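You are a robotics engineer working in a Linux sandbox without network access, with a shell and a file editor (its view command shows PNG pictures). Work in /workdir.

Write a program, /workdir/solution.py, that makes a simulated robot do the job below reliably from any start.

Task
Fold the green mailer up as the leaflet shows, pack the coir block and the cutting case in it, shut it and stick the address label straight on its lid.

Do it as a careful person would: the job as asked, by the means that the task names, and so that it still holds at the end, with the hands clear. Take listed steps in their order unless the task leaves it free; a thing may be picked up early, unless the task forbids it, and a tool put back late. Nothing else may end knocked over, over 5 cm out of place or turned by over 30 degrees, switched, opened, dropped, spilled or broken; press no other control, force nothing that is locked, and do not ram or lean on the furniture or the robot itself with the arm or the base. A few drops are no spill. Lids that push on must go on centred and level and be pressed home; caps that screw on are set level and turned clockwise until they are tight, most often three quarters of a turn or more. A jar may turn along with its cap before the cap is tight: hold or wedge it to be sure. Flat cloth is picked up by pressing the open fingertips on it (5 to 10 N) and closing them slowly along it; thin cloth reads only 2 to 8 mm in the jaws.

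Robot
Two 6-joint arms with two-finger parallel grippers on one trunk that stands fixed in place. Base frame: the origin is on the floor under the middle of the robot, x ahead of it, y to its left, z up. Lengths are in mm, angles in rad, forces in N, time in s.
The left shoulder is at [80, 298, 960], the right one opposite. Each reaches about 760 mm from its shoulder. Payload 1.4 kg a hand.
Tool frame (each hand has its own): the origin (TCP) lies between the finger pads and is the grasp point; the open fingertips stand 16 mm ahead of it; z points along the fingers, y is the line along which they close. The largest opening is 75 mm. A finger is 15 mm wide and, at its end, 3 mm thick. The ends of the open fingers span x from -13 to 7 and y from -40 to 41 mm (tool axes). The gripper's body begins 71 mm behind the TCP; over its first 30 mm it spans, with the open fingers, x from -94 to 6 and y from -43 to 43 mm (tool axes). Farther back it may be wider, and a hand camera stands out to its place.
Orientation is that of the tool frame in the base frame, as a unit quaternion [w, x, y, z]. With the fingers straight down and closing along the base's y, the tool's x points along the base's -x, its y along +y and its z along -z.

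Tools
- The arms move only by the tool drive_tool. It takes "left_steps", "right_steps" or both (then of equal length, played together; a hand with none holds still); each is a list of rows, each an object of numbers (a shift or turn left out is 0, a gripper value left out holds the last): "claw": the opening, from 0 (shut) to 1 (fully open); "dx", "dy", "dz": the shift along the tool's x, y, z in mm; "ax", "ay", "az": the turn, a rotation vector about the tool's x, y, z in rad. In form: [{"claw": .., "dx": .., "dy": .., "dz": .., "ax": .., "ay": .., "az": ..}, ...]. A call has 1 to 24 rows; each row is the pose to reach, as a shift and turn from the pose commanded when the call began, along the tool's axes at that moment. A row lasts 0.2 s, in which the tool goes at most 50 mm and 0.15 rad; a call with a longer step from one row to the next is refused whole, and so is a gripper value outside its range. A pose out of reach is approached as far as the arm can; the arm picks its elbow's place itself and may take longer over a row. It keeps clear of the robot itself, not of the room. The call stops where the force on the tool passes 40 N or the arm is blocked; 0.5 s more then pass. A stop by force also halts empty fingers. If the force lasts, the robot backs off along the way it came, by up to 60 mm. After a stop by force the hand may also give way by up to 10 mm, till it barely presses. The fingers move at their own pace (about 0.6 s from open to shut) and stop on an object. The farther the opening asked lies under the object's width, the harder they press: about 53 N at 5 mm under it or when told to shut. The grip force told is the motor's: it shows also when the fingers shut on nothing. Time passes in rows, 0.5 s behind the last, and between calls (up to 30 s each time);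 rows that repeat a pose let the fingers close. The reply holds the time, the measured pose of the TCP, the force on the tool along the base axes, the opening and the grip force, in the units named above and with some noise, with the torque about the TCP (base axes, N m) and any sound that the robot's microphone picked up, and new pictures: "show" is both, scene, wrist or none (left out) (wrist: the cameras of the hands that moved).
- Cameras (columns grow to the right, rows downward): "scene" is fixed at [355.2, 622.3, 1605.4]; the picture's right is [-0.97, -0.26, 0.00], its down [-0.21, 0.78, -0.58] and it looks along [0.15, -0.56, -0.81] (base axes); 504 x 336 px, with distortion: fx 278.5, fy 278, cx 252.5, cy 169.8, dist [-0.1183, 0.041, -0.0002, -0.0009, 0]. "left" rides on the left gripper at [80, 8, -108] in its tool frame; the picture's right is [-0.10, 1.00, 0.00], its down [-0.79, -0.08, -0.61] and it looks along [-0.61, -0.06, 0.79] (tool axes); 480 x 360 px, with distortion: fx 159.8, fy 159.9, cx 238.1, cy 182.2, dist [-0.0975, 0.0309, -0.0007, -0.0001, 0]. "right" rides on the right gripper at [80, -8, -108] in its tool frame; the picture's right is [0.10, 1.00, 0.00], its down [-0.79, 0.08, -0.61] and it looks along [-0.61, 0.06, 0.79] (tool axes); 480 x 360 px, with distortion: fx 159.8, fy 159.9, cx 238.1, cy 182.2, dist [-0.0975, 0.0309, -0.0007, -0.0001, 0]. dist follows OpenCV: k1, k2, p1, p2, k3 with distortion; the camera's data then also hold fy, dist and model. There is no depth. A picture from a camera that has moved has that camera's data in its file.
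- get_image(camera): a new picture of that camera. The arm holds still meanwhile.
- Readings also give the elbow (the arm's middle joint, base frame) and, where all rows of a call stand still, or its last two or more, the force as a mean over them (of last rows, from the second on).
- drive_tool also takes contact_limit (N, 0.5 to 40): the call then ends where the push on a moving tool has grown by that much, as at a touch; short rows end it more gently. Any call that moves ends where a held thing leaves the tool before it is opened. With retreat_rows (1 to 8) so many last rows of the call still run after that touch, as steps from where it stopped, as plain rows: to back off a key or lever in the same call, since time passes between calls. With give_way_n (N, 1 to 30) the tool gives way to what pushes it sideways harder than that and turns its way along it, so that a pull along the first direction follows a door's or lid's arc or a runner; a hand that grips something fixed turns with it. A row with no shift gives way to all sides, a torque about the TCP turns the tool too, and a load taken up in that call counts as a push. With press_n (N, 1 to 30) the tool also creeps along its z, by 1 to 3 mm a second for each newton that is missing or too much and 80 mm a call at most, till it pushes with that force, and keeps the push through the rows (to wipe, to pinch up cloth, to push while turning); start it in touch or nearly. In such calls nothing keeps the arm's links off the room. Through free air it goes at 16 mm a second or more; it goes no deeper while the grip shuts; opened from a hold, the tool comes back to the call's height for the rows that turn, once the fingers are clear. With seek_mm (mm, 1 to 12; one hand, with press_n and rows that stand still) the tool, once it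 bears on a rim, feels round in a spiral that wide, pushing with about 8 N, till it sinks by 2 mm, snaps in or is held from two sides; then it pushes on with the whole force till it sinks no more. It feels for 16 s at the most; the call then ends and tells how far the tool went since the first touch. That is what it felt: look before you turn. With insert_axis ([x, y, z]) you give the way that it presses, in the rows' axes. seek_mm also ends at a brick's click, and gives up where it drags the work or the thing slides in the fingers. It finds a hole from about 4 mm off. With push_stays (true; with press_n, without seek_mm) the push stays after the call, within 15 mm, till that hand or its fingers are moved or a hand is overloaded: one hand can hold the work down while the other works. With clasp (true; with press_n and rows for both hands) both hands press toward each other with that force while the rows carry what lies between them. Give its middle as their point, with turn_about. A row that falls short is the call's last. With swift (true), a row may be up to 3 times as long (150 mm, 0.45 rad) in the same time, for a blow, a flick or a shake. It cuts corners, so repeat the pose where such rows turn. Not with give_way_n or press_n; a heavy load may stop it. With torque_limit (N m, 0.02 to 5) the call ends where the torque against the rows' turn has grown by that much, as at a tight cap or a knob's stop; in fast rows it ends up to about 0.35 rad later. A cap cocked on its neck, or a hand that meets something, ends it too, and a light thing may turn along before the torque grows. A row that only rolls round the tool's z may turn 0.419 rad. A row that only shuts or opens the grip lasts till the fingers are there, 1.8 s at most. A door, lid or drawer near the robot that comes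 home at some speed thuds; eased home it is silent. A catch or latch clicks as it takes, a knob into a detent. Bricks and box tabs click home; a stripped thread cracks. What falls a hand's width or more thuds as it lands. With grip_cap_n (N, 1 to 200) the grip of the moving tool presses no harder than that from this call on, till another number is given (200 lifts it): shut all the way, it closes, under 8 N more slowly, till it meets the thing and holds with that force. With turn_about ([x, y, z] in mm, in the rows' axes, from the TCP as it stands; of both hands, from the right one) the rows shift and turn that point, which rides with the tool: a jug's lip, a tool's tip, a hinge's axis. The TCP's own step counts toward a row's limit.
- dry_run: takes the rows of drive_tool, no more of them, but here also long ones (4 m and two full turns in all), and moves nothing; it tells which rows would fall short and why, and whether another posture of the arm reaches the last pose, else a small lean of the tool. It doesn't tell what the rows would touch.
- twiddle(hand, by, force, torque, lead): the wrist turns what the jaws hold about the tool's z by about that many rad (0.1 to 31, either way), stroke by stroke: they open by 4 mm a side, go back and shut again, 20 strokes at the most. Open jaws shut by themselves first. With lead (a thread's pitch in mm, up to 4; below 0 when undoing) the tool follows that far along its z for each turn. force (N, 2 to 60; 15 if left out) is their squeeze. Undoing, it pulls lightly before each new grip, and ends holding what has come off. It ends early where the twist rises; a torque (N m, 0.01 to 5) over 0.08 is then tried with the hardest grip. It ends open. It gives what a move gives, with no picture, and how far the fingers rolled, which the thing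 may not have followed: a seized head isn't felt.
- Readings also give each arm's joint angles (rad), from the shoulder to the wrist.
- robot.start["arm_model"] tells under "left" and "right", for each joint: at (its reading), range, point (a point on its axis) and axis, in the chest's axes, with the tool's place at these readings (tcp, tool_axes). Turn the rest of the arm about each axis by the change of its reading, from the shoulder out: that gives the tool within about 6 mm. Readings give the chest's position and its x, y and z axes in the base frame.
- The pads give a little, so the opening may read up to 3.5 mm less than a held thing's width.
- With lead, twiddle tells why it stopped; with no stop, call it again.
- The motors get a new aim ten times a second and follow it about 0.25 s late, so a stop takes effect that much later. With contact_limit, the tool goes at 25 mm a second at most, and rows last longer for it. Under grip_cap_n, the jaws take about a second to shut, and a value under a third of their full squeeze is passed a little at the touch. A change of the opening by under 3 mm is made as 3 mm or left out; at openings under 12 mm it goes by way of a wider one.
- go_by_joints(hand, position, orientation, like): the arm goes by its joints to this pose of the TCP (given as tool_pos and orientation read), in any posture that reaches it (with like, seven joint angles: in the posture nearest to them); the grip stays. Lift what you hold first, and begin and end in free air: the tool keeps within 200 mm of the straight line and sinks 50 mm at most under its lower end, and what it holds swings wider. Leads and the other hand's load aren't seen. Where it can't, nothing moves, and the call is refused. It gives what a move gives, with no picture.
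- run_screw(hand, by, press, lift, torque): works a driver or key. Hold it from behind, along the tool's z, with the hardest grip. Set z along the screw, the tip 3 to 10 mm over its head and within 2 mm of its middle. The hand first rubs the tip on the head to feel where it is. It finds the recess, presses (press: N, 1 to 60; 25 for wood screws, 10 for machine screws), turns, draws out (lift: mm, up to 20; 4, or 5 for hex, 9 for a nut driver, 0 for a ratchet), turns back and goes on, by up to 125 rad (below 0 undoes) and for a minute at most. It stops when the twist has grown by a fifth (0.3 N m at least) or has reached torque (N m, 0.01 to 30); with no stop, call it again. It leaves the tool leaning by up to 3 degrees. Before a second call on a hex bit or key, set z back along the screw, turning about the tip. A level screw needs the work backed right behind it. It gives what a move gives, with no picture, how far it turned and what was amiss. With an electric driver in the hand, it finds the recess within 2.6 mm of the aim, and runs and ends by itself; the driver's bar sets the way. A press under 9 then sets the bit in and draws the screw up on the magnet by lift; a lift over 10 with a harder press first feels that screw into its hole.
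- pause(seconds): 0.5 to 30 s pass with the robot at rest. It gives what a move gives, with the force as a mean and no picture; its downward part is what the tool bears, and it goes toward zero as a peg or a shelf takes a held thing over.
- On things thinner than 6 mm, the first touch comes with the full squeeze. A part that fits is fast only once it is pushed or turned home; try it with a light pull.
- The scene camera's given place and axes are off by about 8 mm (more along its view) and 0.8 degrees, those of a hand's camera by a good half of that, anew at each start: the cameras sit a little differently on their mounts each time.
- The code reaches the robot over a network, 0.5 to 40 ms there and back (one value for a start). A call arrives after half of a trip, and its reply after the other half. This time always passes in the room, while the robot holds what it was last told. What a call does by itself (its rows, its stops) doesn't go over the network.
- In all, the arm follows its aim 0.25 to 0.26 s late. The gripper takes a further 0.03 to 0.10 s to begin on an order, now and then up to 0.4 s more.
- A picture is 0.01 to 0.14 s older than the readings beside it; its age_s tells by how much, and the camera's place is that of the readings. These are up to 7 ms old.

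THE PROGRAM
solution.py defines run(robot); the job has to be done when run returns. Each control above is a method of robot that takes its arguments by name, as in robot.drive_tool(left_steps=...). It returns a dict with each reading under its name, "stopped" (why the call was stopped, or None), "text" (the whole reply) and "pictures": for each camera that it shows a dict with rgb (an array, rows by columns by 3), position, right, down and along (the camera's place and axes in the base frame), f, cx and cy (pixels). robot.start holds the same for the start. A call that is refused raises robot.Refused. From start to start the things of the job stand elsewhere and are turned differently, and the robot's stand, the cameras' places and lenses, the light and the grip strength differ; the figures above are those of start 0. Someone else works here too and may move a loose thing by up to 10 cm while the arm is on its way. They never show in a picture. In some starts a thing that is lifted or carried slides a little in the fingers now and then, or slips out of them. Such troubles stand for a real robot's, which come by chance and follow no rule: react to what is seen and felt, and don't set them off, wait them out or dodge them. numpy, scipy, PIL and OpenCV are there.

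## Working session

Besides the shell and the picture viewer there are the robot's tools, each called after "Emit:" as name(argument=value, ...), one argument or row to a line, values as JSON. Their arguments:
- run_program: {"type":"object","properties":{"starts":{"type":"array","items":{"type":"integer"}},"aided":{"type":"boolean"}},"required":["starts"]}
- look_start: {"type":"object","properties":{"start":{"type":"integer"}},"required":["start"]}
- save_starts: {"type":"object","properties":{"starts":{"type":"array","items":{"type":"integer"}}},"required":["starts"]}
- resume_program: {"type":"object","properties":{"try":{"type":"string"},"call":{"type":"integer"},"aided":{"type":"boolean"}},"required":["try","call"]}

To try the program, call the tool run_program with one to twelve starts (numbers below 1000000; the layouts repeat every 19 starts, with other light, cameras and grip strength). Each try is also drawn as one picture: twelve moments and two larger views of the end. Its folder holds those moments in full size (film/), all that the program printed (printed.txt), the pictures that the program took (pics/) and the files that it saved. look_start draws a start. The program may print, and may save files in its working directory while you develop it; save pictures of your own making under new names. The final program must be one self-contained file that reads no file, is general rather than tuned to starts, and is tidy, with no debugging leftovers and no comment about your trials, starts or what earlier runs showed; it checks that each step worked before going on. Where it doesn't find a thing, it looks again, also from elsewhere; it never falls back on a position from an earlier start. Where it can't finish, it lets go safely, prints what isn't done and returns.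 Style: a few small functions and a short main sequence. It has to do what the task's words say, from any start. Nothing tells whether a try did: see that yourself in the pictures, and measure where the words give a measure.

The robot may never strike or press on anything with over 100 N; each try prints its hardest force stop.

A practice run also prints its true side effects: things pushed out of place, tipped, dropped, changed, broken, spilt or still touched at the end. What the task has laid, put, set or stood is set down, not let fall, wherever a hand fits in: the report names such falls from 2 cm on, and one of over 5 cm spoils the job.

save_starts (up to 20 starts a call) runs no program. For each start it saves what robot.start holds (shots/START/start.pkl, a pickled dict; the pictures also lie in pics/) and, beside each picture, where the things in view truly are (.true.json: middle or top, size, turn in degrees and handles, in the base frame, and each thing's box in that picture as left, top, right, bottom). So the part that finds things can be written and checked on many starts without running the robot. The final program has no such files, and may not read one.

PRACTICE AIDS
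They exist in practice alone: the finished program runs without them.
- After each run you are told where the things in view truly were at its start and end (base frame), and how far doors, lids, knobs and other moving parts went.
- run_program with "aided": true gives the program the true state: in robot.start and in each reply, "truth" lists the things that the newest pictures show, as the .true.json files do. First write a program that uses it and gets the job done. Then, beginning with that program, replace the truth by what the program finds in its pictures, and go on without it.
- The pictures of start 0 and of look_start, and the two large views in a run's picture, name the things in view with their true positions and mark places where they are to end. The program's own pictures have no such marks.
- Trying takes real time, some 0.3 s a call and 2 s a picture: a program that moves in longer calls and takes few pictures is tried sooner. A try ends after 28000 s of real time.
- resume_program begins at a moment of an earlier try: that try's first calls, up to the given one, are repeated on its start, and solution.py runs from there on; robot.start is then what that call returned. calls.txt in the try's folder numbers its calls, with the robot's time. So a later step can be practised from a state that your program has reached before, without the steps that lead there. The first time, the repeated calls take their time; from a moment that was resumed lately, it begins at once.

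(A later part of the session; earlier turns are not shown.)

Emit:
run_program(
  starts=[46,50,55,39,44,47,51,52,54,56,57,59],
  aided=true,
)

```text
start 46: the program ran to its end; ended at 798 s after 382 calls; force stops 0; side effects: none; picture: runs/107_start46/film.png
truly, at the start (base frame, mm): green mailer middle [422.0, 158.0, 736.0], turned -81.0 degrees; coir block middle [365.0, 491.0, 743.0], turned 52.0 degrees; green mailer inside top [426.0, 158.0, 738.0], turned -81.0 degrees; cutting case middle [599.0, 391.0, 743.0], turned 122.0 degrees; address label middle [529.0, -189.0, 810.0], turned -125.0 degrees; green mailer right front ear middle [361.0, 32.0, 736.0], turned to -0.0 degrees (shut 90.0, open 0.0); green mailer left front ear middle [325.0, 259.0, 736.0], turned to -0.0 degrees (shut 90.0, open 0.0); green mailer left inner wall middle [392.0, 346.0, 736.0], turned to -0.0 degrees (shut 90.0, open 0.0); green mailer left wall top middle [397.0, 314.0, 736.0], turned to -0.0 degrees (shut 90.0, open 0.0); green mailer left outer wall middle [402.0, 282.0, 736.0], turned to -0.0 degrees (shut 90.0, open 0.0); green mailer front wall middle [342.0, 145.0, 736.0], turned to 0.0 degrees (shut 90.0, open 0.0); green mailer right wall top middle [447.0, 1.0, 736.0], turned to -0.0 degrees (shut 90.0, open 0.0); green mailer right outer wall middle [441.0, 34.0, 736.0], turned to -0.0 degrees (shut 90.0, open 0.0); green mailer right inner wall middle [452.0, -30.0, 736.0], turned to -0.0 degrees (shut 90.0, open 0.0); green mailer left back ear middle [482.0, 284.0, 736.0], turned to 0.0 degrees (shut 90.0, open 0.0); green mailer right back ear middle [518.0, 57.0, 736.0], turned to 0.0 degrees (shut 90.0, open 0.0)
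truly, at the end (base frame, mm): green mailer inside top [492.0, -15.0, 738.0], turned -84.0 degrees; address label middle [486.0, -15.0, 795.0], turned -85.0 degrees; label feeder middle [569.0, -217.0, 772.0], turned -126.0 degrees; green mailer right wall top middle [497.0, -108.0, 796.0], turned to 87.7 degrees (shut 90.0, open 0.0); green mailer left wall top middle [478.0, 77.0, 796.0], turned to 86.9 degrees (shut 90.0, open 0.0); green mailer right outer wall middle [497.0, -111.0, 766.0], turned to 89.5 degrees (shut 90.0, open 0.0); green mailer right inner wall middle [496.0, -104.0, 767.0], turned to 91.6 degrees (shut 90.0, open 0.0); green mailer right lid wing middle [497.0, -98.0, 772.0], turned to 93.6 degrees (shut 90.0, open 0.0); green mailer left outer wall middle [478.0, 80.0, 766.0], turned to 89.5 degrees (shut 90.0, open 0.0); green mailer left inner wall middle [479.0, 73.0, 767.0], turned to 92.3 degrees (shut 90.0, open 0.0)
truly, parts that move: green mailer right front ear turns from 90 (shut) to 0 (open) degrees: -0 at the start, -29.8 to 151.3 on the way, 89.4 at the end; green mailer left front ear turns from 90 (shut) to 0 (open) degrees: -0 at the start, -29.8 to 155.3 on the way, 89.4 at the end; green mailer left inner wall turns from 90 (shut) to 0 (open) degrees: -0 at the start, -2.8 to 111.2 on the way, 92.3 at the end; green mailer left wall top turns from 90 (shut) to 0 (open) degrees: -0 at the start, -4.5 to 99.3 on the way, 86.9 at the end; green mailer left outer wall turns from 90 (shut) to 0 (open) degrees: -0 at the start, -5.5 to 90.4 on the way, 89.5 at the end; green mailer front wall turns from 90 (shut) to 0 (open) degrees: 0 at the start, 0 to 149.1 on the way, 89.3 at the end; green mailer right wall top turns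 from 90 (shut) to 0 (open) degrees: -0 at the start, -0.1 to 98.4 on the way, 87.7 at the end; green mailer right outer wall turns from 90 (shut) to 0 (open) degrees: -0 at the start, -1.2 to 90.4 on the way, 89.5 at the end

start 50: the program ran to its end; ended at 857 s after 415 calls; force stops 0; side effects: none; picture: runs/107_start50/film.png
truly, at the start (base frame, mm): green mailer middle [511.0, 2.0, 736.0], turned 100.0 degrees; coir block middle [403.0, 390.0, 743.0], turned -118.0 degrees; green mailer inside top [507.0, 1.0, 738.0], turned 100.0 degrees; cutting case middle [617.0, 352.0, 743.0], turned 128.0 degrees; address label middle [502.0, -316.0, 810.0], turned -115.0 degrees; green mailer left lid wing middle [371.0, -131.0, 736.0], turned to 0.0 degrees (shut 90.0, open 0.0); green mailer tuck flap middle [278.0, -40.0, 736.0], turned to -0.0 degrees (shut 90.0, open 0.0); green mailer lid middle [353.0, -26.0, 736.0], turned to -0.0 degrees (shut 90.0, open 0.0); green mailer right lid wing middle [334.0, 78.0, 736.0], turned to 0.0 degrees (shut 90.0, open 0.0); green mailer left back ear middle [453.0, -125.0, 736.0], turned to 0.0 degrees (shut 90.0, open 0.0); green mailer back wall middle [431.0, -12.0, 736.0], turned to -0.0 degrees (shut 90.0, open 0.0); green mailer right back ear middle [412.0, 101.0, 736.0], turned to 0.0 degrees (shut 90.0, open 0.0); green mailer right inner wall middle [477.0, 189.0, 736.0], turned to -0.0 degrees (shut 90.0, open 0.0); green mailer right wall top middle [483.0, 158.0, 736.0], turned to -0.0 degrees (shut 90.0, open 0.0); green mailer left outer wall middle [533.0, -122.0, 736.0], turned to -0.0 degrees (shut 90.0, open 0.0); green mailer right outer wall middle [489.0, 125.0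, 736.0], turned to -0.0 degrees (shut 90.0, open 0.0)
truly, at the end (base frame, mm): green mailer inside top [474.0, -37.0, 738.0], turned -89.0 degrees; address label middle [468.0, -39.0, 795.0], turned -88.0 degrees; label feeder middle [546.0, -336.0, 772.0], turned -115.0 degrees; green mailer right wall top middle [471.0, -130.0, 796.0], turned to 87.6 degrees (shut 90.0, open 0.0); green mailer right outer wall middle [472.0, -133.0, 766.0], turned to 89.5 degrees (shut 90.0, open 0.0); green mailer right inner wall middle [471.0, -126.0, 767.0], turned to 91.7 degrees (shut 90.0, open 0.0); green mailer right lid wing middle [472.0, -121.0, 772.0], turned to 91.3 degrees (shut 90.0, open 0.0); green mailer left wall top middle [468.0, 56.0, 796.0], turned to 88.2 degrees (shut 90.0, open 0.0); green mailer left front ear middle [439.0, 55.0, 765.0], turned to 89.4 degrees (shut 90.0, open 0.0); green mailer left outer wall middle [468.0, 59.0, 766.0], turned to 89.5 degrees (shut 90.0, open 0.0); green mailer left inner wall middle [468.0, 52.0, 767.0], turned to 91.1 degrees (shut 90.0, open 0.0); green mailer front wall middle [418.0, -38.0, 766.0], turned to 89.3 degrees (shut 90.0, open 0.0); green mailer tuck flap middle [421.0, -38.0, 765.0], turned to 88.1 degrees (shut 90.0, open 0.0); green mailer lid middle [470.0, -37.0, 793.0], turned to 91.5 degrees (shut 90.0, open 0.0)
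truly, parts that move: green mailer left lid wing turns from 90 (shut) to 0 (open) degrees: 0 at the start, 0 to 172 on the way, 103.3 at the end; green mailer tuck flap turns from 90 (shut) to 0 (open) degrees: -0 at the start, -5.9 to 144 on the way, 88.1 at the end; green mailer lid turns from 90 (shut) to 0 (open) degrees: -0 at the start, -13.5 to 91.5 on the way, 91.5 at the end; green mailer right lid wing turns from 90 (shut) to 0 (open) degrees: 0 at the start, 0 to 155.7 on the way, 91.3 at the end; green mailer left back ear turns from 90 (shut) to 0 (open) degrees: 0 at the start, -1.2 to 155.9 on the way, 89.5 at the end; green mailer back wall turns from 90 (shut) to 0 (open) degrees: -0 at the start, -0 to 91.3 on the way, 91.2 at the end; green mailer right back ear turns from 90 (shut) to 0 (open) degrees: 0 at the start, -6.2 to 157.4 on the way, 89.5 at the end; green mailer right inner wall turns from 90 (shut) to 0 (open) degrees: -0 at the start, -0 to 110.6 on the way, 91.7 at the end

start 55: the program ran to its end; ended at 894 s after 425 calls; force stops 0; side effects: none; picture: runs/107_start55/film.png
truly, at the start (base frame, mm): green mailer middle [429.0, -65.0, 736.0], turned -75.0 degrees; coir block middle [443.0, 331.0, 743.0], turned 31.0 degrees; green mailer inside top [433.0, -64.0, 738.0], turned -75.0 degrees; cutting case middle [530.0, 200.0, 743.0], turned -46.0 degrees; address label middle [409.0, -416.0, 810.0], turned -103.0 degrees; green mailer left inner wall middle [379.0, 119.0, 736.0], turned to -0.0 degrees (shut 90.0, open 0.0); green mailer left wall top middle [388.0, 88.0, 736.0], turned to -0.0 degrees (shut 90.0, open 0.0); green mailer front wall middle [351.0, -86.0, 736.0], turned to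 0.0 degrees (shut 90.0, open 0.0); green mailer left front ear middle [322.0, 25.0, 736.0], turned to -0.0 degrees (shut 90.0, open 0.0); green mailer left outer wall middle [396.0, 56.0, 736.0], turned to -0.0 degrees (shut 90.0, open 0.0); green mailer right front ear middle [382.0, -197.0, 736.0], turned to -0.0 degrees (shut 90.0, open 0.0); green mailer left back ear middle [476.0, 67.0, 736.0], turned to 0.0 degrees (shut 90.0, open 0.0); green mailer right outer wall middle [462.0, -186.0, 736.0], turned to -0.0 degrees (shut 90.0, open 0.0); green mailer right wall top middle [470.0, -218.0, 736.0], turned to -0.0 degrees (shut 90.0, open 0.0); green mailer right inner wall middle [479.0, -249.0, 736.0], turned to -0.0 degrees (shut 90.0, open 0.0); green mailer back wall middle [507.0, -44.0, 736.0], turned to -0.0 degrees (shut 90.0, open 0.0)
truly, at the end (base frame, mm): green mailer inside top [513.0, -55.0, 738.0], turned -89.0 degrees; address label middle [508.0, -57.0, 795.0], turned -89.0 degrees; label feeder middle [456.0, -427.0, 772.0], turned -103.0 degrees; green mailer right wall top middle [511.0, -148.0, 796.0], turned to 83.0 degrees (shut 90.0, open 0.0); green mailer right outer wall middle [511.0, -152.0, 766.0], turned to 89.6 degrees (shut 90.0, open 0.0); green mailer right inner wall middle [511.0, -144.0, 768.0], turned to 96.3 degrees (shut 90.0, open 0.0); green mailer right lid wing middle [512.0, -139.0, 772.0], turned to 91.7 degrees (shut 90.0, open 0.0); green mailer front wall middle [457.0, -57.0, 766.0], turned to 89.2 degrees (shut 90.0, open 0.0); green mailer tuck flap middle [460.0, -57.0, 765.0], turned to 88.1 degrees (shut 90.0, open 0.0); green mailer lid middle [509.0, -56.0, 793.0], turned to 91.4 degrees (shut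 90.0, open 0.0); green mailer left wall top middle [507.0, 37.0, 796.0], turned to 88.0 degrees (shut 90.0, open 0.0)
truly, parts that move: green mailer left inner wall turns from 90 (shut) to 0 (open) degrees: -0 at the start, -2.8 to 110.2 on the way, 91.3 at the end; green mailer left wall top turns from 90 (shut) to 0 (open) degrees: -0 at the start, -4.7 to 99.1 on the way, 88 at the end; green mailer front wall turns from 90 (shut) to 0 (open) degrees: 0 at the start, 0 to 149 on the way, 89.2 at the end; green mailer left front ear turns from 90 (shut) to 0 (open) degrees: -0 at the start, -29.1 to 155.5 on the way, 89.4 at the end; green mailer left outer wall turns from 90 (shut) to 0 (open) degrees: -0 at the start, -6.1 to 90.4 on the way, 89.5 at the end; green mailer right front ear turns from 90 (shut) to 0 (open) degrees: -0 at the start, -29.1 to 155.2 on the way, 89.4 at the end; green mailer left back ear turns from 90 (shut) to 0 (open) degrees: 0 at the start, -1.1 to 157.8 on the way, 89.5 at the end; green mailer right outer wall turns from 90 (shut) to 0 (open) degrees: -0 at the start, -1.4 to 90.4 on the way, 89.6 at the end
stick_label: the label was not seen over the lid

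start 39: the program ran to its end; ended at 843 s after 405 calls; force stops 0; side effects: none; picture: runs/107_start39/film.png
truly, at the start (base frame, mm): green mailer middle [459.0, 185.0, 736.0], turned -107.0 degrees; coir block middle [328.0, 377.0, 743.0], turned 101.0 degrees; green mailer inside top [463.0, 184.0, 738.0], turned -107.0 degrees; cutting case middle [597.0, 492.0, 743.0], turned -92.0 degrees; address label middle [519.0, -181.0, 810.0], turned -115.0 degrees; green mailer right inner wall middle [404.0, 3.0, 736.0], turned to -0.0 degrees (shut 90.0, open 0.0); green mailer right front ear middle [350.0, 98.0, 736.0], turned to -0.0 degrees (shut 90.0, open 0.0); green mailer right wall top middle [413.0, 33.0, 736.0], turned to -0.0 degrees (shut 90.0, open 0.0); green mailer right outer wall middle [423.0, 65.0, 736.0], turned to -0.0 degrees (shut 90.0, open 0.0); green mailer front wall middle [382.0, 208.0, 736.0], turned to 0.0 degrees (shut 90.0, open 0.0); green mailer left front ear middle [417.0, 318.0, 736.0], turned to -0.0 degrees (shut 90.0, open 0.0); green mailer right back ear middle [502.0, 52.0, 736.0], turned to 0.0 degrees (shut 90.0, open 0.0); green mailer left outer wall middle [496.0, 305.0, 736.0], turned to -0.0 degrees (shut 90.0, open 0.0); green mailer left wall top middle [505.0, 336.0, 736.0], turned to -0.0 degrees (shut 90.0, open 0.0); green mailer left inner wall middle [515.0, 367.0, 736.0], turned to -0.0 degrees (shut 90.0, open 0.0); green mailer right lid wing middle [582.0, 36.0, 736.0], turned to 0.0 degrees (shut 90.0, open 0.0)
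truly, at the end (base frame, mm): green mailer inside top [486.0, -13.0, 738.0], turned -89.0 degrees; address label middle [484.0, -15.0, 795.0], turned -90.0 degrees; label feeder middle [563.0, -202.0, 772.0], turned -116.0 degrees; green mailer right wall top middle [484.0, -105.0, 796.0], turned to 88.8 degrees (shut 90.0, open 0.0); green mailer right front ear middle [454.0, -106.0, 765.0], turned to 89.4 degrees (shut 90.0, open 0.0); green mailer right outer wall middle [484.0, -109.0, 766.0], turned to 89.5 degrees (shut 90.0, open 0.0); green mailer left wall top middle [481.0, 80.0, 796.0], turned to 86.8 degrees (shut 90.0, open 0.0); green mailer right inner wall middle [484.0, -102.0, 767.0], turned to 90.5 degrees (shut 90.0, open 0.0); green mailer right lid wing middle [485.0, -96.0, 772.0], turned to 94.2 degrees (shut 90.0, open 0.0); green mailer left outer wall middle [481.0, 83.0, 766.0], turned to 89.5 degrees (shut 90.0, open 0.0); green mailer left inner wall middle [481.0, 76.0, 767.0], turned to 92.5 degrees (shut 90.0, open 0.0)
truly, parts that move: green mailer right inner wall turns from 90 (shut) to 0 (open) degrees: -0 at the start, -0 to 109.9 on the way, 90.5 at the end; green mailer right front ear turns from 90 (shut) to 0 (open) degrees: -0 at the start, -32 to 156.1 on the way, 89.4 at the end; green mailer right wall top turns from 90 (shut) to 0 (open) degrees: -0 at the start, -0.2 to 99 on the way, 88.8 at the end; green mailer right outer wall turns from 90 (shut) to 0 (open) degrees: -0 at the start, -0.4 to 90.4 on the way, 89.5 at the end; green mailer front wall turns from 90 (shut) to 0 (open) degrees: 0 at the start, 0 to 149.6 on the way, 89.3 at the end; green mailer left front ear turns from 90 (shut) to 0 (open)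 degrees: -0 at the start, -32 to 152 on the way, 89.4 at the end; green mailer right back ear turns from 90 (shut) to 0 (open) degrees: 0 at the start, -6 to 160.6 on the way, 89.5 at the end; green mailer left outer wall turns from 90 (shut) to 0 (open) degrees: -0 at the start, -5.1 to 90.4 on the way, 89.5 at the end

start 44: the program ran to its end; ended at 854 s after 418 calls; force stops 1, the hardest at 40 N; side effects: none; picture: runs/107_start44/film.png
truly, at the start (base frame, mm): green mailer middle [459.0, 78.0, 736.0], turned -75.0 degrees; coir block middle [420.0, 384.0, 743.0], turned 107.0 degrees; green mailer inside top [463.0, 79.0, 738.0], turned -75.0 degrees; cutting case middle [588.0, 373.0, 743.0], turned -63.0 degrees; address label middle [423.0, -266.0, 810.0], turned -103.0 degrees; green mailer right front ear middle [412.0, -54.0, 736.0], turned to -0.0 degrees (shut 90.0, open 0.0); green mailer front wall middle [381.0, 57.0, 736.0], turned to 0.0 degrees (shut 90.0, open 0.0); green mailer left front ear middle [352.0, 168.0, 736.0], turned to -0.0 degrees (shut 90.0, open 0.0); green mailer left inner wall middle [409.0, 261.0, 736.0], turned to -0.0 degrees (shut 90.0, open 0.0); green mailer left wall top middle [417.0, 231.0, 736.0], turned to -0.0 degrees (shut 90.0, open 0.0); green mailer left outer wall middle [426.0, 199.0, 736.0], turned to -0.0 degrees (shut 90.0, open 0.0); green mailer right outer wall middle [492.0, -43.0, 736.0], turned to -0.0 degrees (shut 90.0, open 0.0); green mailer right wall top middle [501.0, -75.0, 736.0], turned to -0.0 degrees (shut 90.0, open 0.0); green mailer right inner wall middle [509.0, -106.0, 736.0], turned to -0.0 degrees (shut 90.0, open 0.0); green mailer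 left back ear middle [505.0, 210.0, 736.0], turned to 0.0 degrees (shut 90.0, open 0.0); label feeder middle [470.0, -277.0, 772.0], turned -103.0 degrees
truly, at the end (base frame, mm): green mailer inside top [504.0, -67.0, 738.0], turned -94.0 degrees; address label middle [496.0, -67.0, 795.0], turned -94.0 degrees; label feeder middle [472.0, -276.0, 772.0], turned -104.0 degrees; green mailer right wall top middle [493.0, -159.0, 796.0], turned to 88.6 degrees (shut 90.0, open 0.0); green mailer right outer wall middle [493.0, -163.0, 766.0], turned to 89.5 degrees (shut 90.0, open 0.0); green mailer right inner wall middle [494.0, -156.0, 767.0], turned to 90.7 degrees (shut 90.0, open 0.0); green mailer right lid wing middle [495.0, -151.0, 772.0], turned to 92.1 degrees (shut 90.0, open 0.0); green mailer front wall middle [448.0, -63.0, 766.0], turned to 89.3 degrees (shut 90.0, open 0.0); green mailer tuck flap middle [451.0, -64.0, 765.0], turned to 88.1 degrees (shut 90.0, open 0.0); green mailer lid middle [500.0, -67.0, 793.0], turned to 91.5 degrees (shut 90.0, open 0.0)
truly, parts that move: green mailer right front ear turns from 90 (shut) to 0 (open) degrees: -0 at the start, -29.9 to 152.2 on the way, 89.4 at the end; green mailer front wall turns from 90 (shut) to 0 (open) degrees: 0 at the start, 0 to 149.2 on the way, 89.3 at the end; green mailer left front ear turns from 90 (shut) to 0 (open) degrees: -0 at the start, -29.9 to 154.9 on the way, 89.4 at the end; green mailer left inner wall turns from 90 (shut) to 0 (open) degrees: -0 at the start, -3.6 to 110.5 on the way, 92.7 at the end; green mailer left wall top turns from 90 (shut) to 0 (open) degrees: -0 at the start, -3.8 to 99.2 on the way, 86.6 at the end; green mailer left outer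 wall turns from 90 (shut) to 0 (open) degrees: -0 at the start, -4.2 to 90.4 on the way, 89.5 at the end; green mailer right outer wall turns from 90 (shut) to 0 (open) degrees: -0 at the start, -0.6 to 90.4 on the way, 89.5 at the end; green mailer right wall top turns from 90 (shut) to 0 (open) degrees: -0 at the start, -0.1 to 98.8 on the way, 88.6 at the end
pack_case: stopped in row 18 (left hand): the held thing left the tool; the commanded pose is now the measured one

start 47: the program ran to its end; ended at 1030 s after 508 calls; force stops 0; side effects: none; picture: runs/107_start47/film.png
truly, at the start (base frame, mm): green mailer middle [451.0, -16.0, 736.0], turned -31.0 degrees; coir block middle [349.0, 460.0, 743.0], turned 127.0 degrees; green mailer inside top [453.0, -13.0, 738.0], turned -31.0 degrees; cutting case middle [415.0, 337.0, 743.0], turned 20.0 degrees; address label middle [329.0, -313.0, 810.0], turned -102.0 degrees; green mailer left front ear middle [311.0, -25.0, 736.0], turned to -0.0 degrees (shut 90.0, open 0.0); green mailer left lid wing middle [443.0, 176.0, 736.0], turned to 0.0 degrees (shut 90.0, open 0.0); green mailer left back ear middle [394.0, 111.0, 736.0], turned to 0.0 degrees (shut 90.0, open 0.0); green mailer left inner wall middle [288.0, 82.0, 736.0], turned to -0.0 degrees (shut 90.0, open 0.0); green mailer left outer wall middle [344.0, 49.0, 736.0], turned to -0.0 degrees (shut 90.0, open 0.0); green mailer left wall top middle [315.0, 66.0, 736.0], turned to -0.0 degrees (shut 90.0, open 0.0); green mailer front wall middle [409.0, -85.0, 736.0], turned to 0.0 degrees (shut 90.0, open 0.0); green mailer lid middle [534.0, 121.0, 736.0], turned to -0.0 degrees (shut 90.0, open 0.0); green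 mailer back wall middle [493.0, 53.0, 736.0], turned to -0.0 degrees (shut 90.0, open 0.0); green mailer tuck flap middle [573.0, 186.0, 736.0], turned to -0.0 degrees (shut 90.0, open 0.0); green mailer right front ear middle [508.0, -144.0, 736.0], turned to -0.0 degrees (shut 90.0, open 0.0)
truly, at the end (base frame, mm): green mailer inside top [485.0, -29.0, 738.0], turned -91.0 degrees; address label middle [476.0, -42.0, 805.0], turned -89.0 degrees; label feeder middle [376.0, -323.0, 772.0], turned -103.0 degrees; green mailer right wall top middle [480.0, -121.0, 796.0], turned to 86.1 degrees (shut 90.0, open 0.0); green mailer right outer wall middle [480.0, -125.0, 766.0], turned to 89.5 degrees (shut 90.0, open 0.0); green mailer right lid wing middle [479.0, -112.0, 781.0], turned to 92.5 degrees (shut 90.0, open 0.0); green mailer right inner wall middle [480.0, -118.0, 767.0], turned to 93.2 degrees (shut 90.0, open 0.0); green mailer left wall top middle [482.0, 64.0, 796.0], turned to 82.9 degrees (shut 90.0, open 0.0); green mailer left outer wall middle [482.0, 67.0, 766.0], turned to 89.6 degrees (shut 90.0, open 0.0); green mailer left lid wing middle [480.0, 51.0, 782.0], turned to 103.2 degrees (shut 90.0, open 0.0); green mailer left inner wall middle [482.0, 60.0, 768.0], turned to 96.3 degrees (shut 90.0, open 0.0); green mailer tuck flap middle [433.0, -28.0, 783.0], turned to 97.1 degrees (shut 90.0, open 0.0); green mailer lid middle [482.0, -29.0, 802.0], turned to 81.4 degrees (shut 90.0, open 0.0); green mailer front wall middle [430.0, -28.0, 766.0], turned to 89.5 degrees (shut 90.0, open 0.0)
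truly, parts that move: green mailer left front ear turns from 90 (shut) to 0 (open) degrees: -0 at the start, -32.3 to 155.5 on the way, 89.4 at the end; green mailer left lid wing turns from 90 (shut) to 0 (open) degrees: 0 at the start, 0 to 172 on the way, 103.2 at the end; green mailer left back ear turns from 90 (shut) to 0 (open) degrees: 0 at the start, -1.3 to 155 on the way, 89.5 at the end; green mailer left inner wall turns from 90 (shut) to 0 (open) degrees: -0 at the start, -5 to 110.6 on the way, 96.3 at the end; green mailer left outer wall turns from 90 (shut) to 0 (open) degrees: -0 at the start, -5.5 to 90.4 on the way, 89.6 at the end; green mailer left wall top turns from 90 (shut) to 0 (open) degrees: -0 at the start, -5 to 99.2 on the way, 82.9 at the end; green mailer front wall turns from 90 (shut) to 0 (open) degrees: 0 at the start, 0 to 149.8 on the way, 89.5 at the end; green mailer lid turns from 90 (shut) to 0 (open) degrees: -0 at the start, -13.7 to 82.5 on the way, 81.4 at the end
clear_table: stopped in row 9 (left hand): the held thing left the tool; the commanded pose is now the measured one
pack_block: stopped in row 1 (left hand): the held thing left the tool; the commanded pose is now the measured one
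shut_lid: the lid did not stay shut
shut_lid: the lid did not stay shut
shut_lid: the lid did not stay shut
stick_label: the label was not seen over the lid

start 51: the program ran to its end; ended at 854 s after 412 calls; force stops 1, the hardest at 40 N; side effects: none; picture: runs/107_start51/film.png
truly, at the start (base frame, mm): green mailer middle [500.0, 85.0, 736.0], turned 61.0 degrees; coir block middle [432.0, 473.0, 743.0], turned 22.0 degrees; green mailer inside top [496.0, 87.0, 738.0], turned 61.0 degrees; cutting case middle [640.0, 396.0, 743.0], turned 90.0 degrees; address label middle [433.0, -247.0, 810.0], turned -113.0 degrees; green mailer left lid wing middle [308.0, 68.0, 736.0], turned to 0.0 degrees (shut 90.0, open 0.0); green mailer left back ear middle [375.0, 22.0, 736.0], turned to 0.0 degrees (shut 90.0, open 0.0); green mailer left inner wall middle [409.0, -82.0, 736.0], turned to -0.0 degrees (shut 90.0, open 0.0); green mailer left wall top middle [424.0, -54.0, 736.0], turned to -0.0 degrees (shut 90.0, open 0.0); green mailer left outer wall middle [440.0, -25.0, 736.0], turned to -0.0 degrees (shut 90.0, open 0.0); green mailer lid middle [359.0, 161.0, 736.0], turned to -0.0 degrees (shut 90.0, open 0.0); green mailer back wall middle [429.0, 124.0, 736.0], turned to -0.0 degrees (shut 90.0, open 0.0); green mailer left front ear middle [515.0, -54.0, 736.0], turned to -0.0 degrees (shut 90.0, open 0.0); green mailer tuck flap middle [292.0, 198.0, 736.0], turned to -0.0 degrees (shut 90.0, open 0.0); label feeder middle [477.0, -266.0, 772.0], turned -113.0 degrees; green mailer front wall middle [571.0, 46.0, 736.0], turned to 0.0 degrees (shut 90.0, open 0.0)
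truly, at the end (base frame, mm): green mailer inside top [491.0, -53.0, 738.0], turned -88.0 degrees; address label middle [486.0, -55.0, 795.0], turned -86.0 degrees; label feeder middle [478.0, -265.0, 772.0], turned -113.0 degrees; green mailer right wall top middle [490.0, -146.0, 796.0], turned to 87.9 degrees (shut 90.0, open 0.0); green mailer right outer wall middle [490.0, -149.0, 766.0], turned to 89.5 degrees (shut 90.0, open 0.0); green mailer right inner wall middle [490.0, -142.0, 767.0], turned to 91.4 degrees (shut 90.0, open 0.0); green mailer right lid wing middle [491.0, -136.0, 772.0], turned to 93.4 degrees (shut 90.0, open 0.0); green mailer front wall middle [435.0, -55.0, 766.0], turned to 89.3 degrees (shut 90.0, open 0.0); green mailer tuck flap middle [438.0, -55.0, 765.0], turned to 88.1 degrees (shut 90.0, open 0.0); green mailer lid middle [487.0, -53.0, 793.0], turned to 91.4 degrees (shut 90.0, open 0.0); green mailer left wall top middle [484.0, 40.0, 796.0], turned to 86.5 degrees (shut 90.0, open 0.0); green mailer left front ear middle [455.0, 39.0, 765.0], turned to 89.4 degrees (shut 90.0, open 0.0); green mailer left outer wall middle [484.0, 43.0, 766.0], turned to 89.5 degrees (shut 90.0, open 0.0)
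truly, parts that move: green mailer left lid wing turns from 90 (shut) to 0 (open) degrees: 0 at the start, 0 to 172 on the way, 103.3 at the end; green mailer left back ear turns from 90 (shut) to 0 (open) degrees: 0 at the start, -1.3 to 154.8 on the way, 89.5 at the end; green mailer left inner wall turns from 90 (shut) to 0 (open) degrees: -0 at the start, -3.8 to 111.3 on the way, 92.8 at the end; green mailer left wall top turns from 90 (shut) to 0 (open) degrees: -0 at the start, -3.8 to 99.5 on the way, 86.5 at the end; green mailer left outer wall turns from 90 (shut) to 0 (open) degrees: -0 at the start, -3.8 to 90.4 on the way, 89.5 at the end; green mailer lid turns from 90 (shut) to 0 (open) degrees: -0 at the start, -15 to 91.5 on the way, 91.4 at the end; green mailer back wall turns from 90 (shut) to 0 (open) degrees: -0 at the start, -0 to 91.3 on the way, 91.2 at the end; green mailer left front ear turns from 90 (shut) to 0 (open) degrees: -0 at the start, -29.1 to 155.9 on the way, 89.4 at the end

start 52: the program ran to its end; ended at 899 s after 434 calls; force stops 0; side effects: none; picture: runs/107_start52/film.png
truly, at the start (base frame, mm): green mailer middle [436.0, -30.0, 736.0], turned -145.0 degrees; coir block middle [404.0, 190.0, 743.0], turned 94.0 degrees; green mailer inside top [439.0, -33.0, 738.0], turned -145.0 degrees; cutting case middle [535.0, 277.0, 743.0], turned 58.0 degrees; address label middle [434.0, -366.0, 810.0], turned -96.0 degrees; green mailer right back ear middle [388.0, -161.0, 736.0], turned to 0.0 degrees (shut 90.0, open 0.0); green mailer right wall top middle [307.0, -121.0, 736.0], turned to -0.0 degrees (shut 90.0, open 0.0); green mailer right inner wall middle [281.0, -140.0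, 736.0], turned to -0.0 degrees (shut 90.0, open 0.0); green mailer right outer wall middle [334.0, -102.0, 736.0], turned to -0.0 degrees (shut 90.0, open 0.0); green mailer right lid wing middle [442.0, -222.0, 736.0], turned to 0.0 degrees (shut 90.0, open 0.0); green mailer back wall middle [483.0, -96.0, 736.0], turned to -0.0 degrees (shut 90.0, open 0.0); green mailer right front ear middle [296.0, -31.0, 736.0], turned to -0.0 degrees (shut 90.0, open 0.0); green mailer lid middle [529.0, -161.0, 736.0], turned to -0.0 degrees (shut 90.0, open 0.0); green mailer front wall middle [390.0, 36.0, 736.0], turned to 0.0 degrees (shut 90.0, open 0.0); label feeder middle [481.0, -371.0, 772.0], turned -96.0 degrees; green mailer tuck flap middle [572.0, -223.0, 736.0], turned to -0.0 degrees (shut 90.0, open 0.0)
truly, at the end (base frame, mm): green mailer inside top [493.0, -41.0, 738.0], turned -90.0 degrees; address label middle [486.0, -43.0, 795.0], turned -88.0 degrees; label feeder middle [481.0, -371.0, 772.0], turned -96.0 degrees; green mailer right wall top middle [490.0, -134.0, 796.0], turned to 88.7 degrees (shut 90.0, open 0.0); green mailer right outer wall middle [490.0, -137.0, 766.0], turned to 89.5 degrees (shut 90.0, open 0.0); green mailer right inner wall middle [490.0, -130.0, 767.0], turned to 90.6 degrees (shut 90.0, open 0.0); green mailer right lid wing middle [491.0, -125.0, 772.0], turned to 91.3 degrees (shut 90.0, open 0.0); green mailer left wall top middle [488.0, 51.0, 796.0], turned to 86.4 degrees (shut 90.0, open 0.0); green mailer left front ear middle [459.0, 51.0, 765.0], turned to 89.4 degrees (shut 90.0, open 0.0); green mailer front wall middle [437.0, -42.0, 766.0], turned to 89.3 degrees (shut 90.0, open 0.0); green mailer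 left outer wall middle [488.0, 55.0, 766.0], turned to 89.5 degrees (shut 90.0, open 0.0); green mailer tuck flap middle [440.0, -42.0, 765.0], turned to 88.1 degrees (shut 90.0, open 0.0); green mailer lid middle [489.0, -41.0, 793.0], turned to 91.5 degrees (shut 90.0, open 0.0); green mailer left inner wall middle [488.0, 48.0, 767.0], turned to 92.9 degrees (shut 90.0, open 0.0)
truly, parts that move: green mailer right back ear turns from 90 (shut) to 0 (open) degrees: 0 at the start, -6.4 to 159.8 on the way, 89.5 at the end; green mailer right wall top turns from 90 (shut) to 0 (open) degrees: -0 at the start, -0.1 to 96.8 on the way, 88.7 at the end; green mailer right inner wall turns from 90 (shut) to 0 (open) degrees: -0 at the start, -0 to 109.4 on the way, 90.6 at the end; green mailer right outer wall turns from 90 (shut) to 0 (open) degrees: -0 at the start, -0.3 to 90.4 on the way, 89.5 at the end; green mailer right lid wing turns from 90 (shut) to 0 (open) degrees: 0 at the start, 0 to 155.8 on the way, 91.3 at the end; green mailer back wall turns from 90 (shut) to 0 (open) degrees: -0 at the start, -0 to 91.3 on the way, 91.2 at the end; green mailer right front ear turns from 90 (shut) to 0 (open) degrees: -0 at the start, -29.9 to 154.5 on the way, 89.4 at the end; green mailer lid turns from 90 (shut) to 0 (open) degrees: -0 at the start, -13.9 to 91.5 on the way, 91.5 at the end
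pack_case: stopped in row 9 (left hand): the held thing left the tool; the commanded pose is now the measured one

start 54: the program ran to its end; ended at 876 s after 423 calls; force stops 0; side effects: none; picture: runs/107_start54/film.png
truly, at the start (base frame, mm): green mailer middle [471.0, 53.0, 736.0], turned -121.0 degrees; coir block middle [455.0, 328.0, 743.0], turned 13.0 degrees; green mailer inside top [474.0, 51.0, 738.0], turned -121.0 degrees; cutting case middle [596.0, 289.0, 743.0], turned -45.0 degrees; address label middle [543.0, -332.0, 810.0], turned -60.0 degrees; green mailer right front ear middle [343.0, -4.0, 736.0], turned to -0.0 degrees (shut 90.0, open 0.0); green mailer right inner wall middle [371.0, -109.0, 736.0], turned to -0.0 degrees (shut 90.0, open 0.0); green mailer right wall top middle [388.0, -82.0, 736.0], turned to -0.0 degrees (shut 90.0, open 0.0); green mailer right outer wall middle [405.0, -54.0, 736.0], turned to -0.0 degrees (shut 90.0, open 0.0); green mailer right back ear middle [479.0, -86.0, 736.0], turned to 0.0 degrees (shut 90.0, open 0.0); green mailer front wall middle [402.0, 95.0, 736.0], turned to 0.0 degrees (shut 90.0, open 0.0); green mailer back wall middle [540.0, 11.0, 736.0], turned to -0.0 degrees (shut 90.0, open 0.0); green mailer right lid wing middle [553.0, -121.0, 736.0], turned to 0.0 degrees (shut 90.0, open 0.0); green mailer left front ear middle [463.0, 193.0, 736.0], turned to -0.0 degrees (shut 90.0, open 0.0); green mailer lid middle [608.0, -31.0, 736.0], turned to -0.0 degrees (shut 90.0, open 0.0)
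truly, at the end (base frame, mm): green mailer inside top [500.0, -57.0, 738.0], turned -91.0 degrees; address label middle [496.0, -58.0, 795.0], turned -89.0 degrees; label feeder middle [585.0, -308.0, 772.0], turned -60.0 degrees; green mailer right wall top middle [495.0, -150.0, 796.0], turned to 88.7 degrees (shut 90.0, open 0.0); green mailer right outer wall middle [495.0, -153.0, 766.0], turned to 89.5 degrees (shut 90.0, open 0.0); green mailer right inner wall middle [495.0, -146.0, 767.0], turned to 90.6 degrees (shut 90.0, open 0.0); green mailer right lid wing middle [496.0, -141.0, 772.0], turned to 92.3 degrees (shut 90.0, open 0.0); green mailer front wall middle [444.0, -56.0, 766.0], turned to 89.3 degrees (shut 90.0, open 0.0); green mailer tuck flap middle [447.0, -56.0, 765.0], turned to 88.1 degrees (shut 90.0, open 0.0); green mailer lid middle [497.0, -57.0, 793.0], turned to 91.4 degrees (shut 90.0, open 0.0); green mailer left wall top middle [497.0, 36.0, 796.0], turned to 86.6 degrees (shut 90.0, open 0.0); green mailer left front ear middle [468.0, 36.0, 765.0], turned to 89.4 degrees (shut 90.0, open 0.0)
truly, parts that move: green mailer right front ear turns from 90 (shut) to 0 (open) degrees: -0 at the start, -29.4 to 154.2 on the way, 89.4 at the end; green mailer right inner wall turns from 90 (shut) to 0 (open) degrees: -0 at the start, -0 to 111.4 on the way, 90.6 at the end; green mailer right wall top turns from 90 (shut) to 0 (open) degrees: -0 at the start, -0.1 to 98.8 on the way, 88.7 at the end; green mailer right outer wall turns from 90 (shut) to 0 (open) degrees: -0 at the start, -0.2 to 90.4 on the way, 89.5 at the end; green mailer right back ear turns from 90 (shut) to 0 (open) degrees: 0 at the start, -6 to 158.5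 on the way, 89.5 at the end; green mailer front wall turns from 90 (shut) to 0 (open) degrees: 0 at the start, 0 to 149.1 on the way, 89.3 at the end; green mailer back wall turns from 90 (shut) to 0 (open) degrees: -0 at the start, -0 to 91.3 on the way, 91.2 at the end; green mailer right lid wing turns from 90 (shut) to 0 (open) degrees: 0 at the start, 0 to 156.5 on the way, 92.3 at the end
clear_table: stopped in row 3 (left hand): the held thing left the tool; the commanded pose is now the measured one

start 56: the program ran to its end; ended at 816 s after 395 calls; force stops 0; side effects: none; picture: runs/107_start56/film.png
truly, at the start (base frame, mm): green mailer middle [359.0, 109.0, 736.0], turned -92.0 degrees; coir block middle [431.0, 440.0, 743.0], turned 115.0 degrees; green mailer inside top [363.0, 108.0, 738.0], turned -92.0 degrees; cutting case middle [594.0, 414.0, 743.0], turned -154.0 degrees; address label middle [438.0, -247.0, 810.0], turned -93.0 degrees; green mailer right front ear middle [276.0, -4.0, 736.0], turned to -0.0 degrees (shut 90.0, open 0.0); green mailer right outer wall middle [355.0, -17.0, 736.0], turned to -0.0 degrees (shut 90.0, open 0.0); green mailer front wall middle [278.0, 111.0, 736.0], turned to -0.0 degrees (shut 90.0, open 0.0); green mailer right wall top middle [354.0, -50.0, 736.0], turned to -0.0 degrees (shut 90.0, open 0.0); green mailer right inner wall middle [353.0, -82.0, 736.0], turned to -0.0 degrees (shut 90.0, open 0.0); green mailer right back ear middle [435.0, -9.0, 736.0], turned to 0.0 degrees (shut 90.0, open 0.0); green mailer back wall middle [440.0, 106.0, 736.0], turned to -0.0 degrees (shut 90.0, open 0.0); green mailer left front ear middle [283.0, 226.0, 736.0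], turned to -0.0 degrees (shut 90.0, open 0.0); green mailer left outer wall middle [362.0, 234.0, 736.0], turned to -0.0 degrees (shut 90.0, open 0.0); green mailer right lid wing middle [516.0, -2.0, 736.0], turned to 0.0 degrees (shut 90.0, open 0.0); green mailer lid middle [519.0, 104.0, 736.0], turned to -0.0 degrees (shut 90.0, open 0.0)
truly, at the end (base frame, mm): green mailer inside top [492.0, -57.0, 738.0], turned -90.0 degrees; address label middle [486.0, -59.0, 795.0], turned -88.0 degrees; label feeder middle [486.0, -249.0, 772.0], turned -93.0 degrees; green mailer right wall top middle [488.0, -150.0, 796.0], turned to 89.2 degrees (shut 90.0, open 0.0); green mailer right front ear middle [458.0, -150.0, 765.0], turned to 89.4 degrees (shut 90.0, open 0.0); green mailer right outer wall middle [488.0, -153.0, 766.0], turned to 89.5 degrees (shut 90.0, open 0.0); green mailer right inner wall middle [488.0, -146.0, 767.0], turned to 90.1 degrees (shut 90.0, open 0.0); green mailer right lid wing middle [489.0, -140.0, 772.0], turned to 94.3 degrees (shut 90.0, open 0.0); green mailer front wall middle [436.0, -57.0, 766.0], turned to 89.3 degrees (shut 90.0, open 0.0); green mailer tuck flap middle [439.0, -57.0, 765.0], turned to 88.1 degrees (shut 90.0, open 0.0); green mailer lid middle [488.0, -57.0, 793.0], turned to 91.4 degrees (shut 90.0, open 0.0); green mailer left wall top middle [487.0, 35.0, 796.0], turned to 86.0 degrees (shut 90.0, open 0.0); green mailer left front ear middle [458.0, 35.0, 765.0], turned to 89.4 degrees (shut 90.0, open 0.0)
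truly, parts that move: green mailer right front ear turns from 90 (shut) to 0 (open) degrees: -0 at the start, -29.4 to 150.4 on the way, 89.4 at the end; green mailer right outer wall turns from 90 (shut) to 0 (open) degrees: -0 at the start, -0 to 90.4 on the way, 89.5 at the end; green mailer front wall turns from 90 (shut) to 0 (open) degrees: -0 at the start, -0 to 149.1 on the way, 89.3 at the end; green mailer right wall top turns from 90 (shut) to 0 (open) degrees: -0 at the start, -0.1 to 98.9 on the way, 89.2 at the end; green mailer right inner wall turns from 90 (shut) to 0 (open) degrees: -0 at the start, -0 to 110.6 on the way, 90.1 at the end; green mailer right back ear turns from 90 (shut) to 0 (open) degrees: 0 at the start, -6.3 to 161.8 on the way, 89.5 at the end; green mailer back wall turns from 90 (shut) to 0 (open) degrees: -0 at the start, -0 to 91.3 on the way, 91.2 at the end; green mailer left front ear turns from 90 (shut) to 0 (open) degrees: -0 at the start, -29.4 to 156 on the way, 89.4 at the end

start 57: the program ran to its end; ended at 810 s after 395 calls; force stops 0; side effects: none; picture: runs/107_start57/film.png
truly, at the start (base frame, mm): green mailer middle [463.0, 121.0, 736.0], turned -82.0 degrees; coir block middle [461.0, 426.0, 743.0], turned -86.0 degrees; green mailer inside top [467.0, 121.0, 738.0], turned -82.0 degrees; cutting case middle [566.0, 416.0, 743.0], turned 76.0 degrees; address label middle [530.0, -239.0, 810.0], turned -115.0 degrees; green mailer right front ear middle [399.0, -3.0, 736.0], turned to -0.0 degrees (shut 90.0, open 0.0); green mailer front wall middle [383.0, 110.0, 736.0], turned to 0.0 degrees (shut 90.0, open 0.0); green mailer left front ear middle [369.0,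 224.0, 736.0], turned to -0.0 degrees (shut 90.0, open 0.0); green mailer right outer wall middle [480.0, -3.0, 736.0], turned to -0.0 degrees (shut 90.0, open 0.0); green mailer right wall top middle [484.0, -36.0, 736.0], turned to -0.0 degrees (shut 90.0, open 0.0); green mailer right inner wall middle [488.0, -68.0, 736.0], turned to -0.0 degrees (shut 90.0, open 0.0); green mailer left wall top middle [442.0, 278.0, 736.0], turned to -0.0 degrees (shut 90.0, open 0.0); green mailer left outer wall middle [446.0, 245.0, 736.0], turned to -0.0 degrees (shut 90.0, open 0.0); green mailer left inner wall middle [438.0, 310.0, 736.0], turned to -0.0 degrees (shut 90.0, open 0.0); green mailer left back ear middle [527.0, 245.0, 736.0], turned to 0.0 degrees (shut 90.0, open 0.0); green mailer right back ear middle [557.0, 18.0, 736.0], turned to 0.0 degrees (shut 90.0, open 0.0)
truly, at the end (base frame, mm): green mailer inside top [513.0, -53.0, 738.0], turned -85.0 degrees; address label middle [509.0, -52.0, 795.0], turned -84.0 degrees; label feeder middle [573.0, -259.0, 772.0], turned -115.0 degrees; green mailer right wall top middle [516.0, -145.0, 796.0], turned to 87.7 degrees (shut 90.0, open 0.0); green mailer right outer wall middle [517.0, -149.0, 766.0], turned to 89.5 degrees (shut 90.0, open 0.0); green mailer right inner wall middle [516.0, -142.0, 767.0], turned to 91.6 degrees (shut 90.0, open 0.0); green mailer right lid wing middle [517.0, -137.0, 772.0], turned to 89.5 degrees (shut 90.0, open 0.0); green mailer front wall middle [457.0, -57.0, 766.0], turned to 89.3 degrees (shut 90.0, open 0.0); green mailer tuck flap middle [460.0, -57.0, 765.0], turned to 88.1 degrees (shut 90.0, open 0.0); green mailer lid middle [509.0, -53.0, 793.0],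 turned to 91.5 degrees (shut 90.0, open 0.0); green mailer left wall top middle [502.0, 40.0, 796.0], turned to 87.4 degrees (shut 90.0, open 0.0); green mailer left front ear middle [472.0, 37.0, 765.0], turned to 89.4 degrees (shut 90.0, open 0.0)
truly, parts that move: green mailer right front ear turns from 90 (shut) to 0 (open) degrees: -0 at the start, -31.3 to 155.7 on the way, 89.4 at the end; green mailer front wall turns from 90 (shut) to 0 (open) degrees: 0 at the start, 0 to 149.4 on the way, 89.3 at the end; green mailer left front ear turns from 90 (shut) to 0 (open) degrees: -0 at the start, -31.3 to 152.7 on the way, 89.4 at the end; green mailer right outer wall turns from 90 (shut) to 0 (open) degrees: -0 at the start, -0.8 to 90.4 on the way, 89.5 at the end; green mailer right wall top turns from 90 (shut) to 0 (open) degrees: -0 at the start, -0.1 to 99 on the way, 87.7 at the end; green mailer right inner wall turns from 90 (shut) to 0 (open) degrees: -0 at the start, -0 to 110.4 on the way, 91.6 at the end; green mailer left wall top turns from 90 (shut) to 0 (open) degrees: -0 at the start, -4.7 to 99.4 on the way, 87.4 at the end; green mailer left outer wall turns from 90 (shut) to 0 (open) degrees: -0 at the start, -5.2 to 90.4 on the way, 89.5 at the end

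start 59: the program ran to its end; ended at 861 s after 415 calls; force stops 1, the hardest at 40 N; side effects: none; picture: runs/107_start59/film.png
truly, at the start (base frame, mm): green mailer middle [387.0, 83.0, 736.0], turned -36.0 degrees; coir block middle [473.0, 383.0, 743.0], turned -163.0 degrees; green mailer inside top [390.0, 87.0, 738.0], turned -36.0 degrees; cutting case middle [344.0, 350.0, 743.0], turned -178.0 degrees; address label middle [283.0, -281.0, 810.0], turned -100.0 degrees; green mailer front wall middle [340.0, 18.0, 736.0], turned to 0.0 degrees (shut 90.0, open 0.0); green mailer left front ear middle [247.0, 86.0, 736.0], turned to -0.0 degrees (shut 90.0, open 0.0); green mailer right front ear middle [434.0, -48.0, 736.0], turned to -0.0 degrees (shut 90.0, open 0.0); green mailer left outer wall middle [285.0, 157.0, 736.0], turned to -0.0 degrees (shut 90.0, open 0.0); green mailer left wall top middle [258.0, 176.0, 736.0], turned to -0.0 degrees (shut 90.0, open 0.0); green mailer left back ear middle [340.0, 215.0, 736.0], turned to 0.0 degrees (shut 90.0, open 0.0); green mailer right outer wall middle [489.0, 10.0, 736.0], turned to -0.0 degrees (shut 90.0, open 0.0); green mailer left inner wall middle [233.0, 194.0, 736.0], turned to -0.0 degrees (shut 90.0, open 0.0); green mailer left lid wing middle [395.0, 276.0, 736.0], turned to 0.0 degrees (shut 90.0, open 0.0); green mailer back wall middle [434.0, 149.0, 736.0], turned to -0.0 degrees (shut 90.0, open 0.0); green mailer right wall top middle [516.0, -9.0, 736.0], turned to -0.0 degrees (shut 90.0, open 0.0)
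truly, at the end (base frame, mm): green mailer inside top [473.0, -42.0, 738.0], turned -90.0 degrees; address label middle [467.0, -49.0, 795.0], turned -89.0 degrees; label feeder middle [330.0, -288.0, 772.0], turned -101.0 degrees; green mailer right wall top middle [469.0, -135.0, 796.0], turned to 85.4 degrees (shut 90.0, open 0.0); green mailer right outer wall middle [469.0, -138.0, 766.0], turned to 89.5 degrees (shut 90.0, open 0.0); green mailer right inner wall middle [469.0, -131.0, 767.0], turned to 93.9 degrees (shut 90.0, open 0.0); green mailer right lid wing middle [470.0, -126.0, 772.0], turned to 91.2 degrees (shut 90.0, open 0.0); green mailer left wall top middle [469.0, 51.0, 796.0], turned to 83.7 degrees (shut 90.0, open 0.0); green mailer left outer wall middle [469.0, 54.0, 766.0], turned to 89.6 degrees (shut 90.0, open 0.0); green mailer front wall middle [417.0, -42.0, 766.0], turned to 89.3 degrees (shut 90.0, open 0.0); green mailer tuck flap middle [420.0, -42.0, 765.0], turned to 88.1 degrees (shut 90.0, open 0.0); green mailer lid middle [469.0, -42.0, 793.0], turned to 91.5 degrees (shut 90.0, open 0.0); green mailer left inner wall middle [469.0, 47.0, 768.0], turned to 95.5 degrees (shut 90.0, open 0.0)
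truly, parts that move: green mailer front wall turns from 90 (shut) to 0 (open) degrees: 0 at the start, -0.1 to 149.8 on the way, 89.3 at the end; green mailer left front ear turns from 90 (shut) to 0 (open) degrees: -0 at the start, -32.3 to 153.3 on the way, 89.4 at the end; green mailer right front ear turns from 90 (shut) to 0 (open) degrees: -0 at the start, -32.3 to 151 on the way, 89.4 at the end; green mailer left outer wall turns from 90 (shut) to 0 (open) degrees: -0 at the start, -6 to 90.4 on the way, 89.6 at the end; green mailer left wall top turns from 90 (shut) to 0 (open) degrees: -0 at the start, -2.4 to 99.3 on the way, 83.7 at the end; green mailer left back ear turns from 90 (shut) to 0 (open) degrees: 0 at the start, -1.1 to 154.8 on the way, 89.5 at the end; green mailer right outer wall turns from 90 (shut) to 0 (open) degrees: -0 at the start, -1.2 to 90.4 on the way, 89.5 at the end; green mailer left inner wall turns from 90 (shut) to 0 (open) degrees: -0 at the start, -0.7 to 111.3 on the way, 95.5 at the end
crease_walls: the front wall is not in the right hand
```

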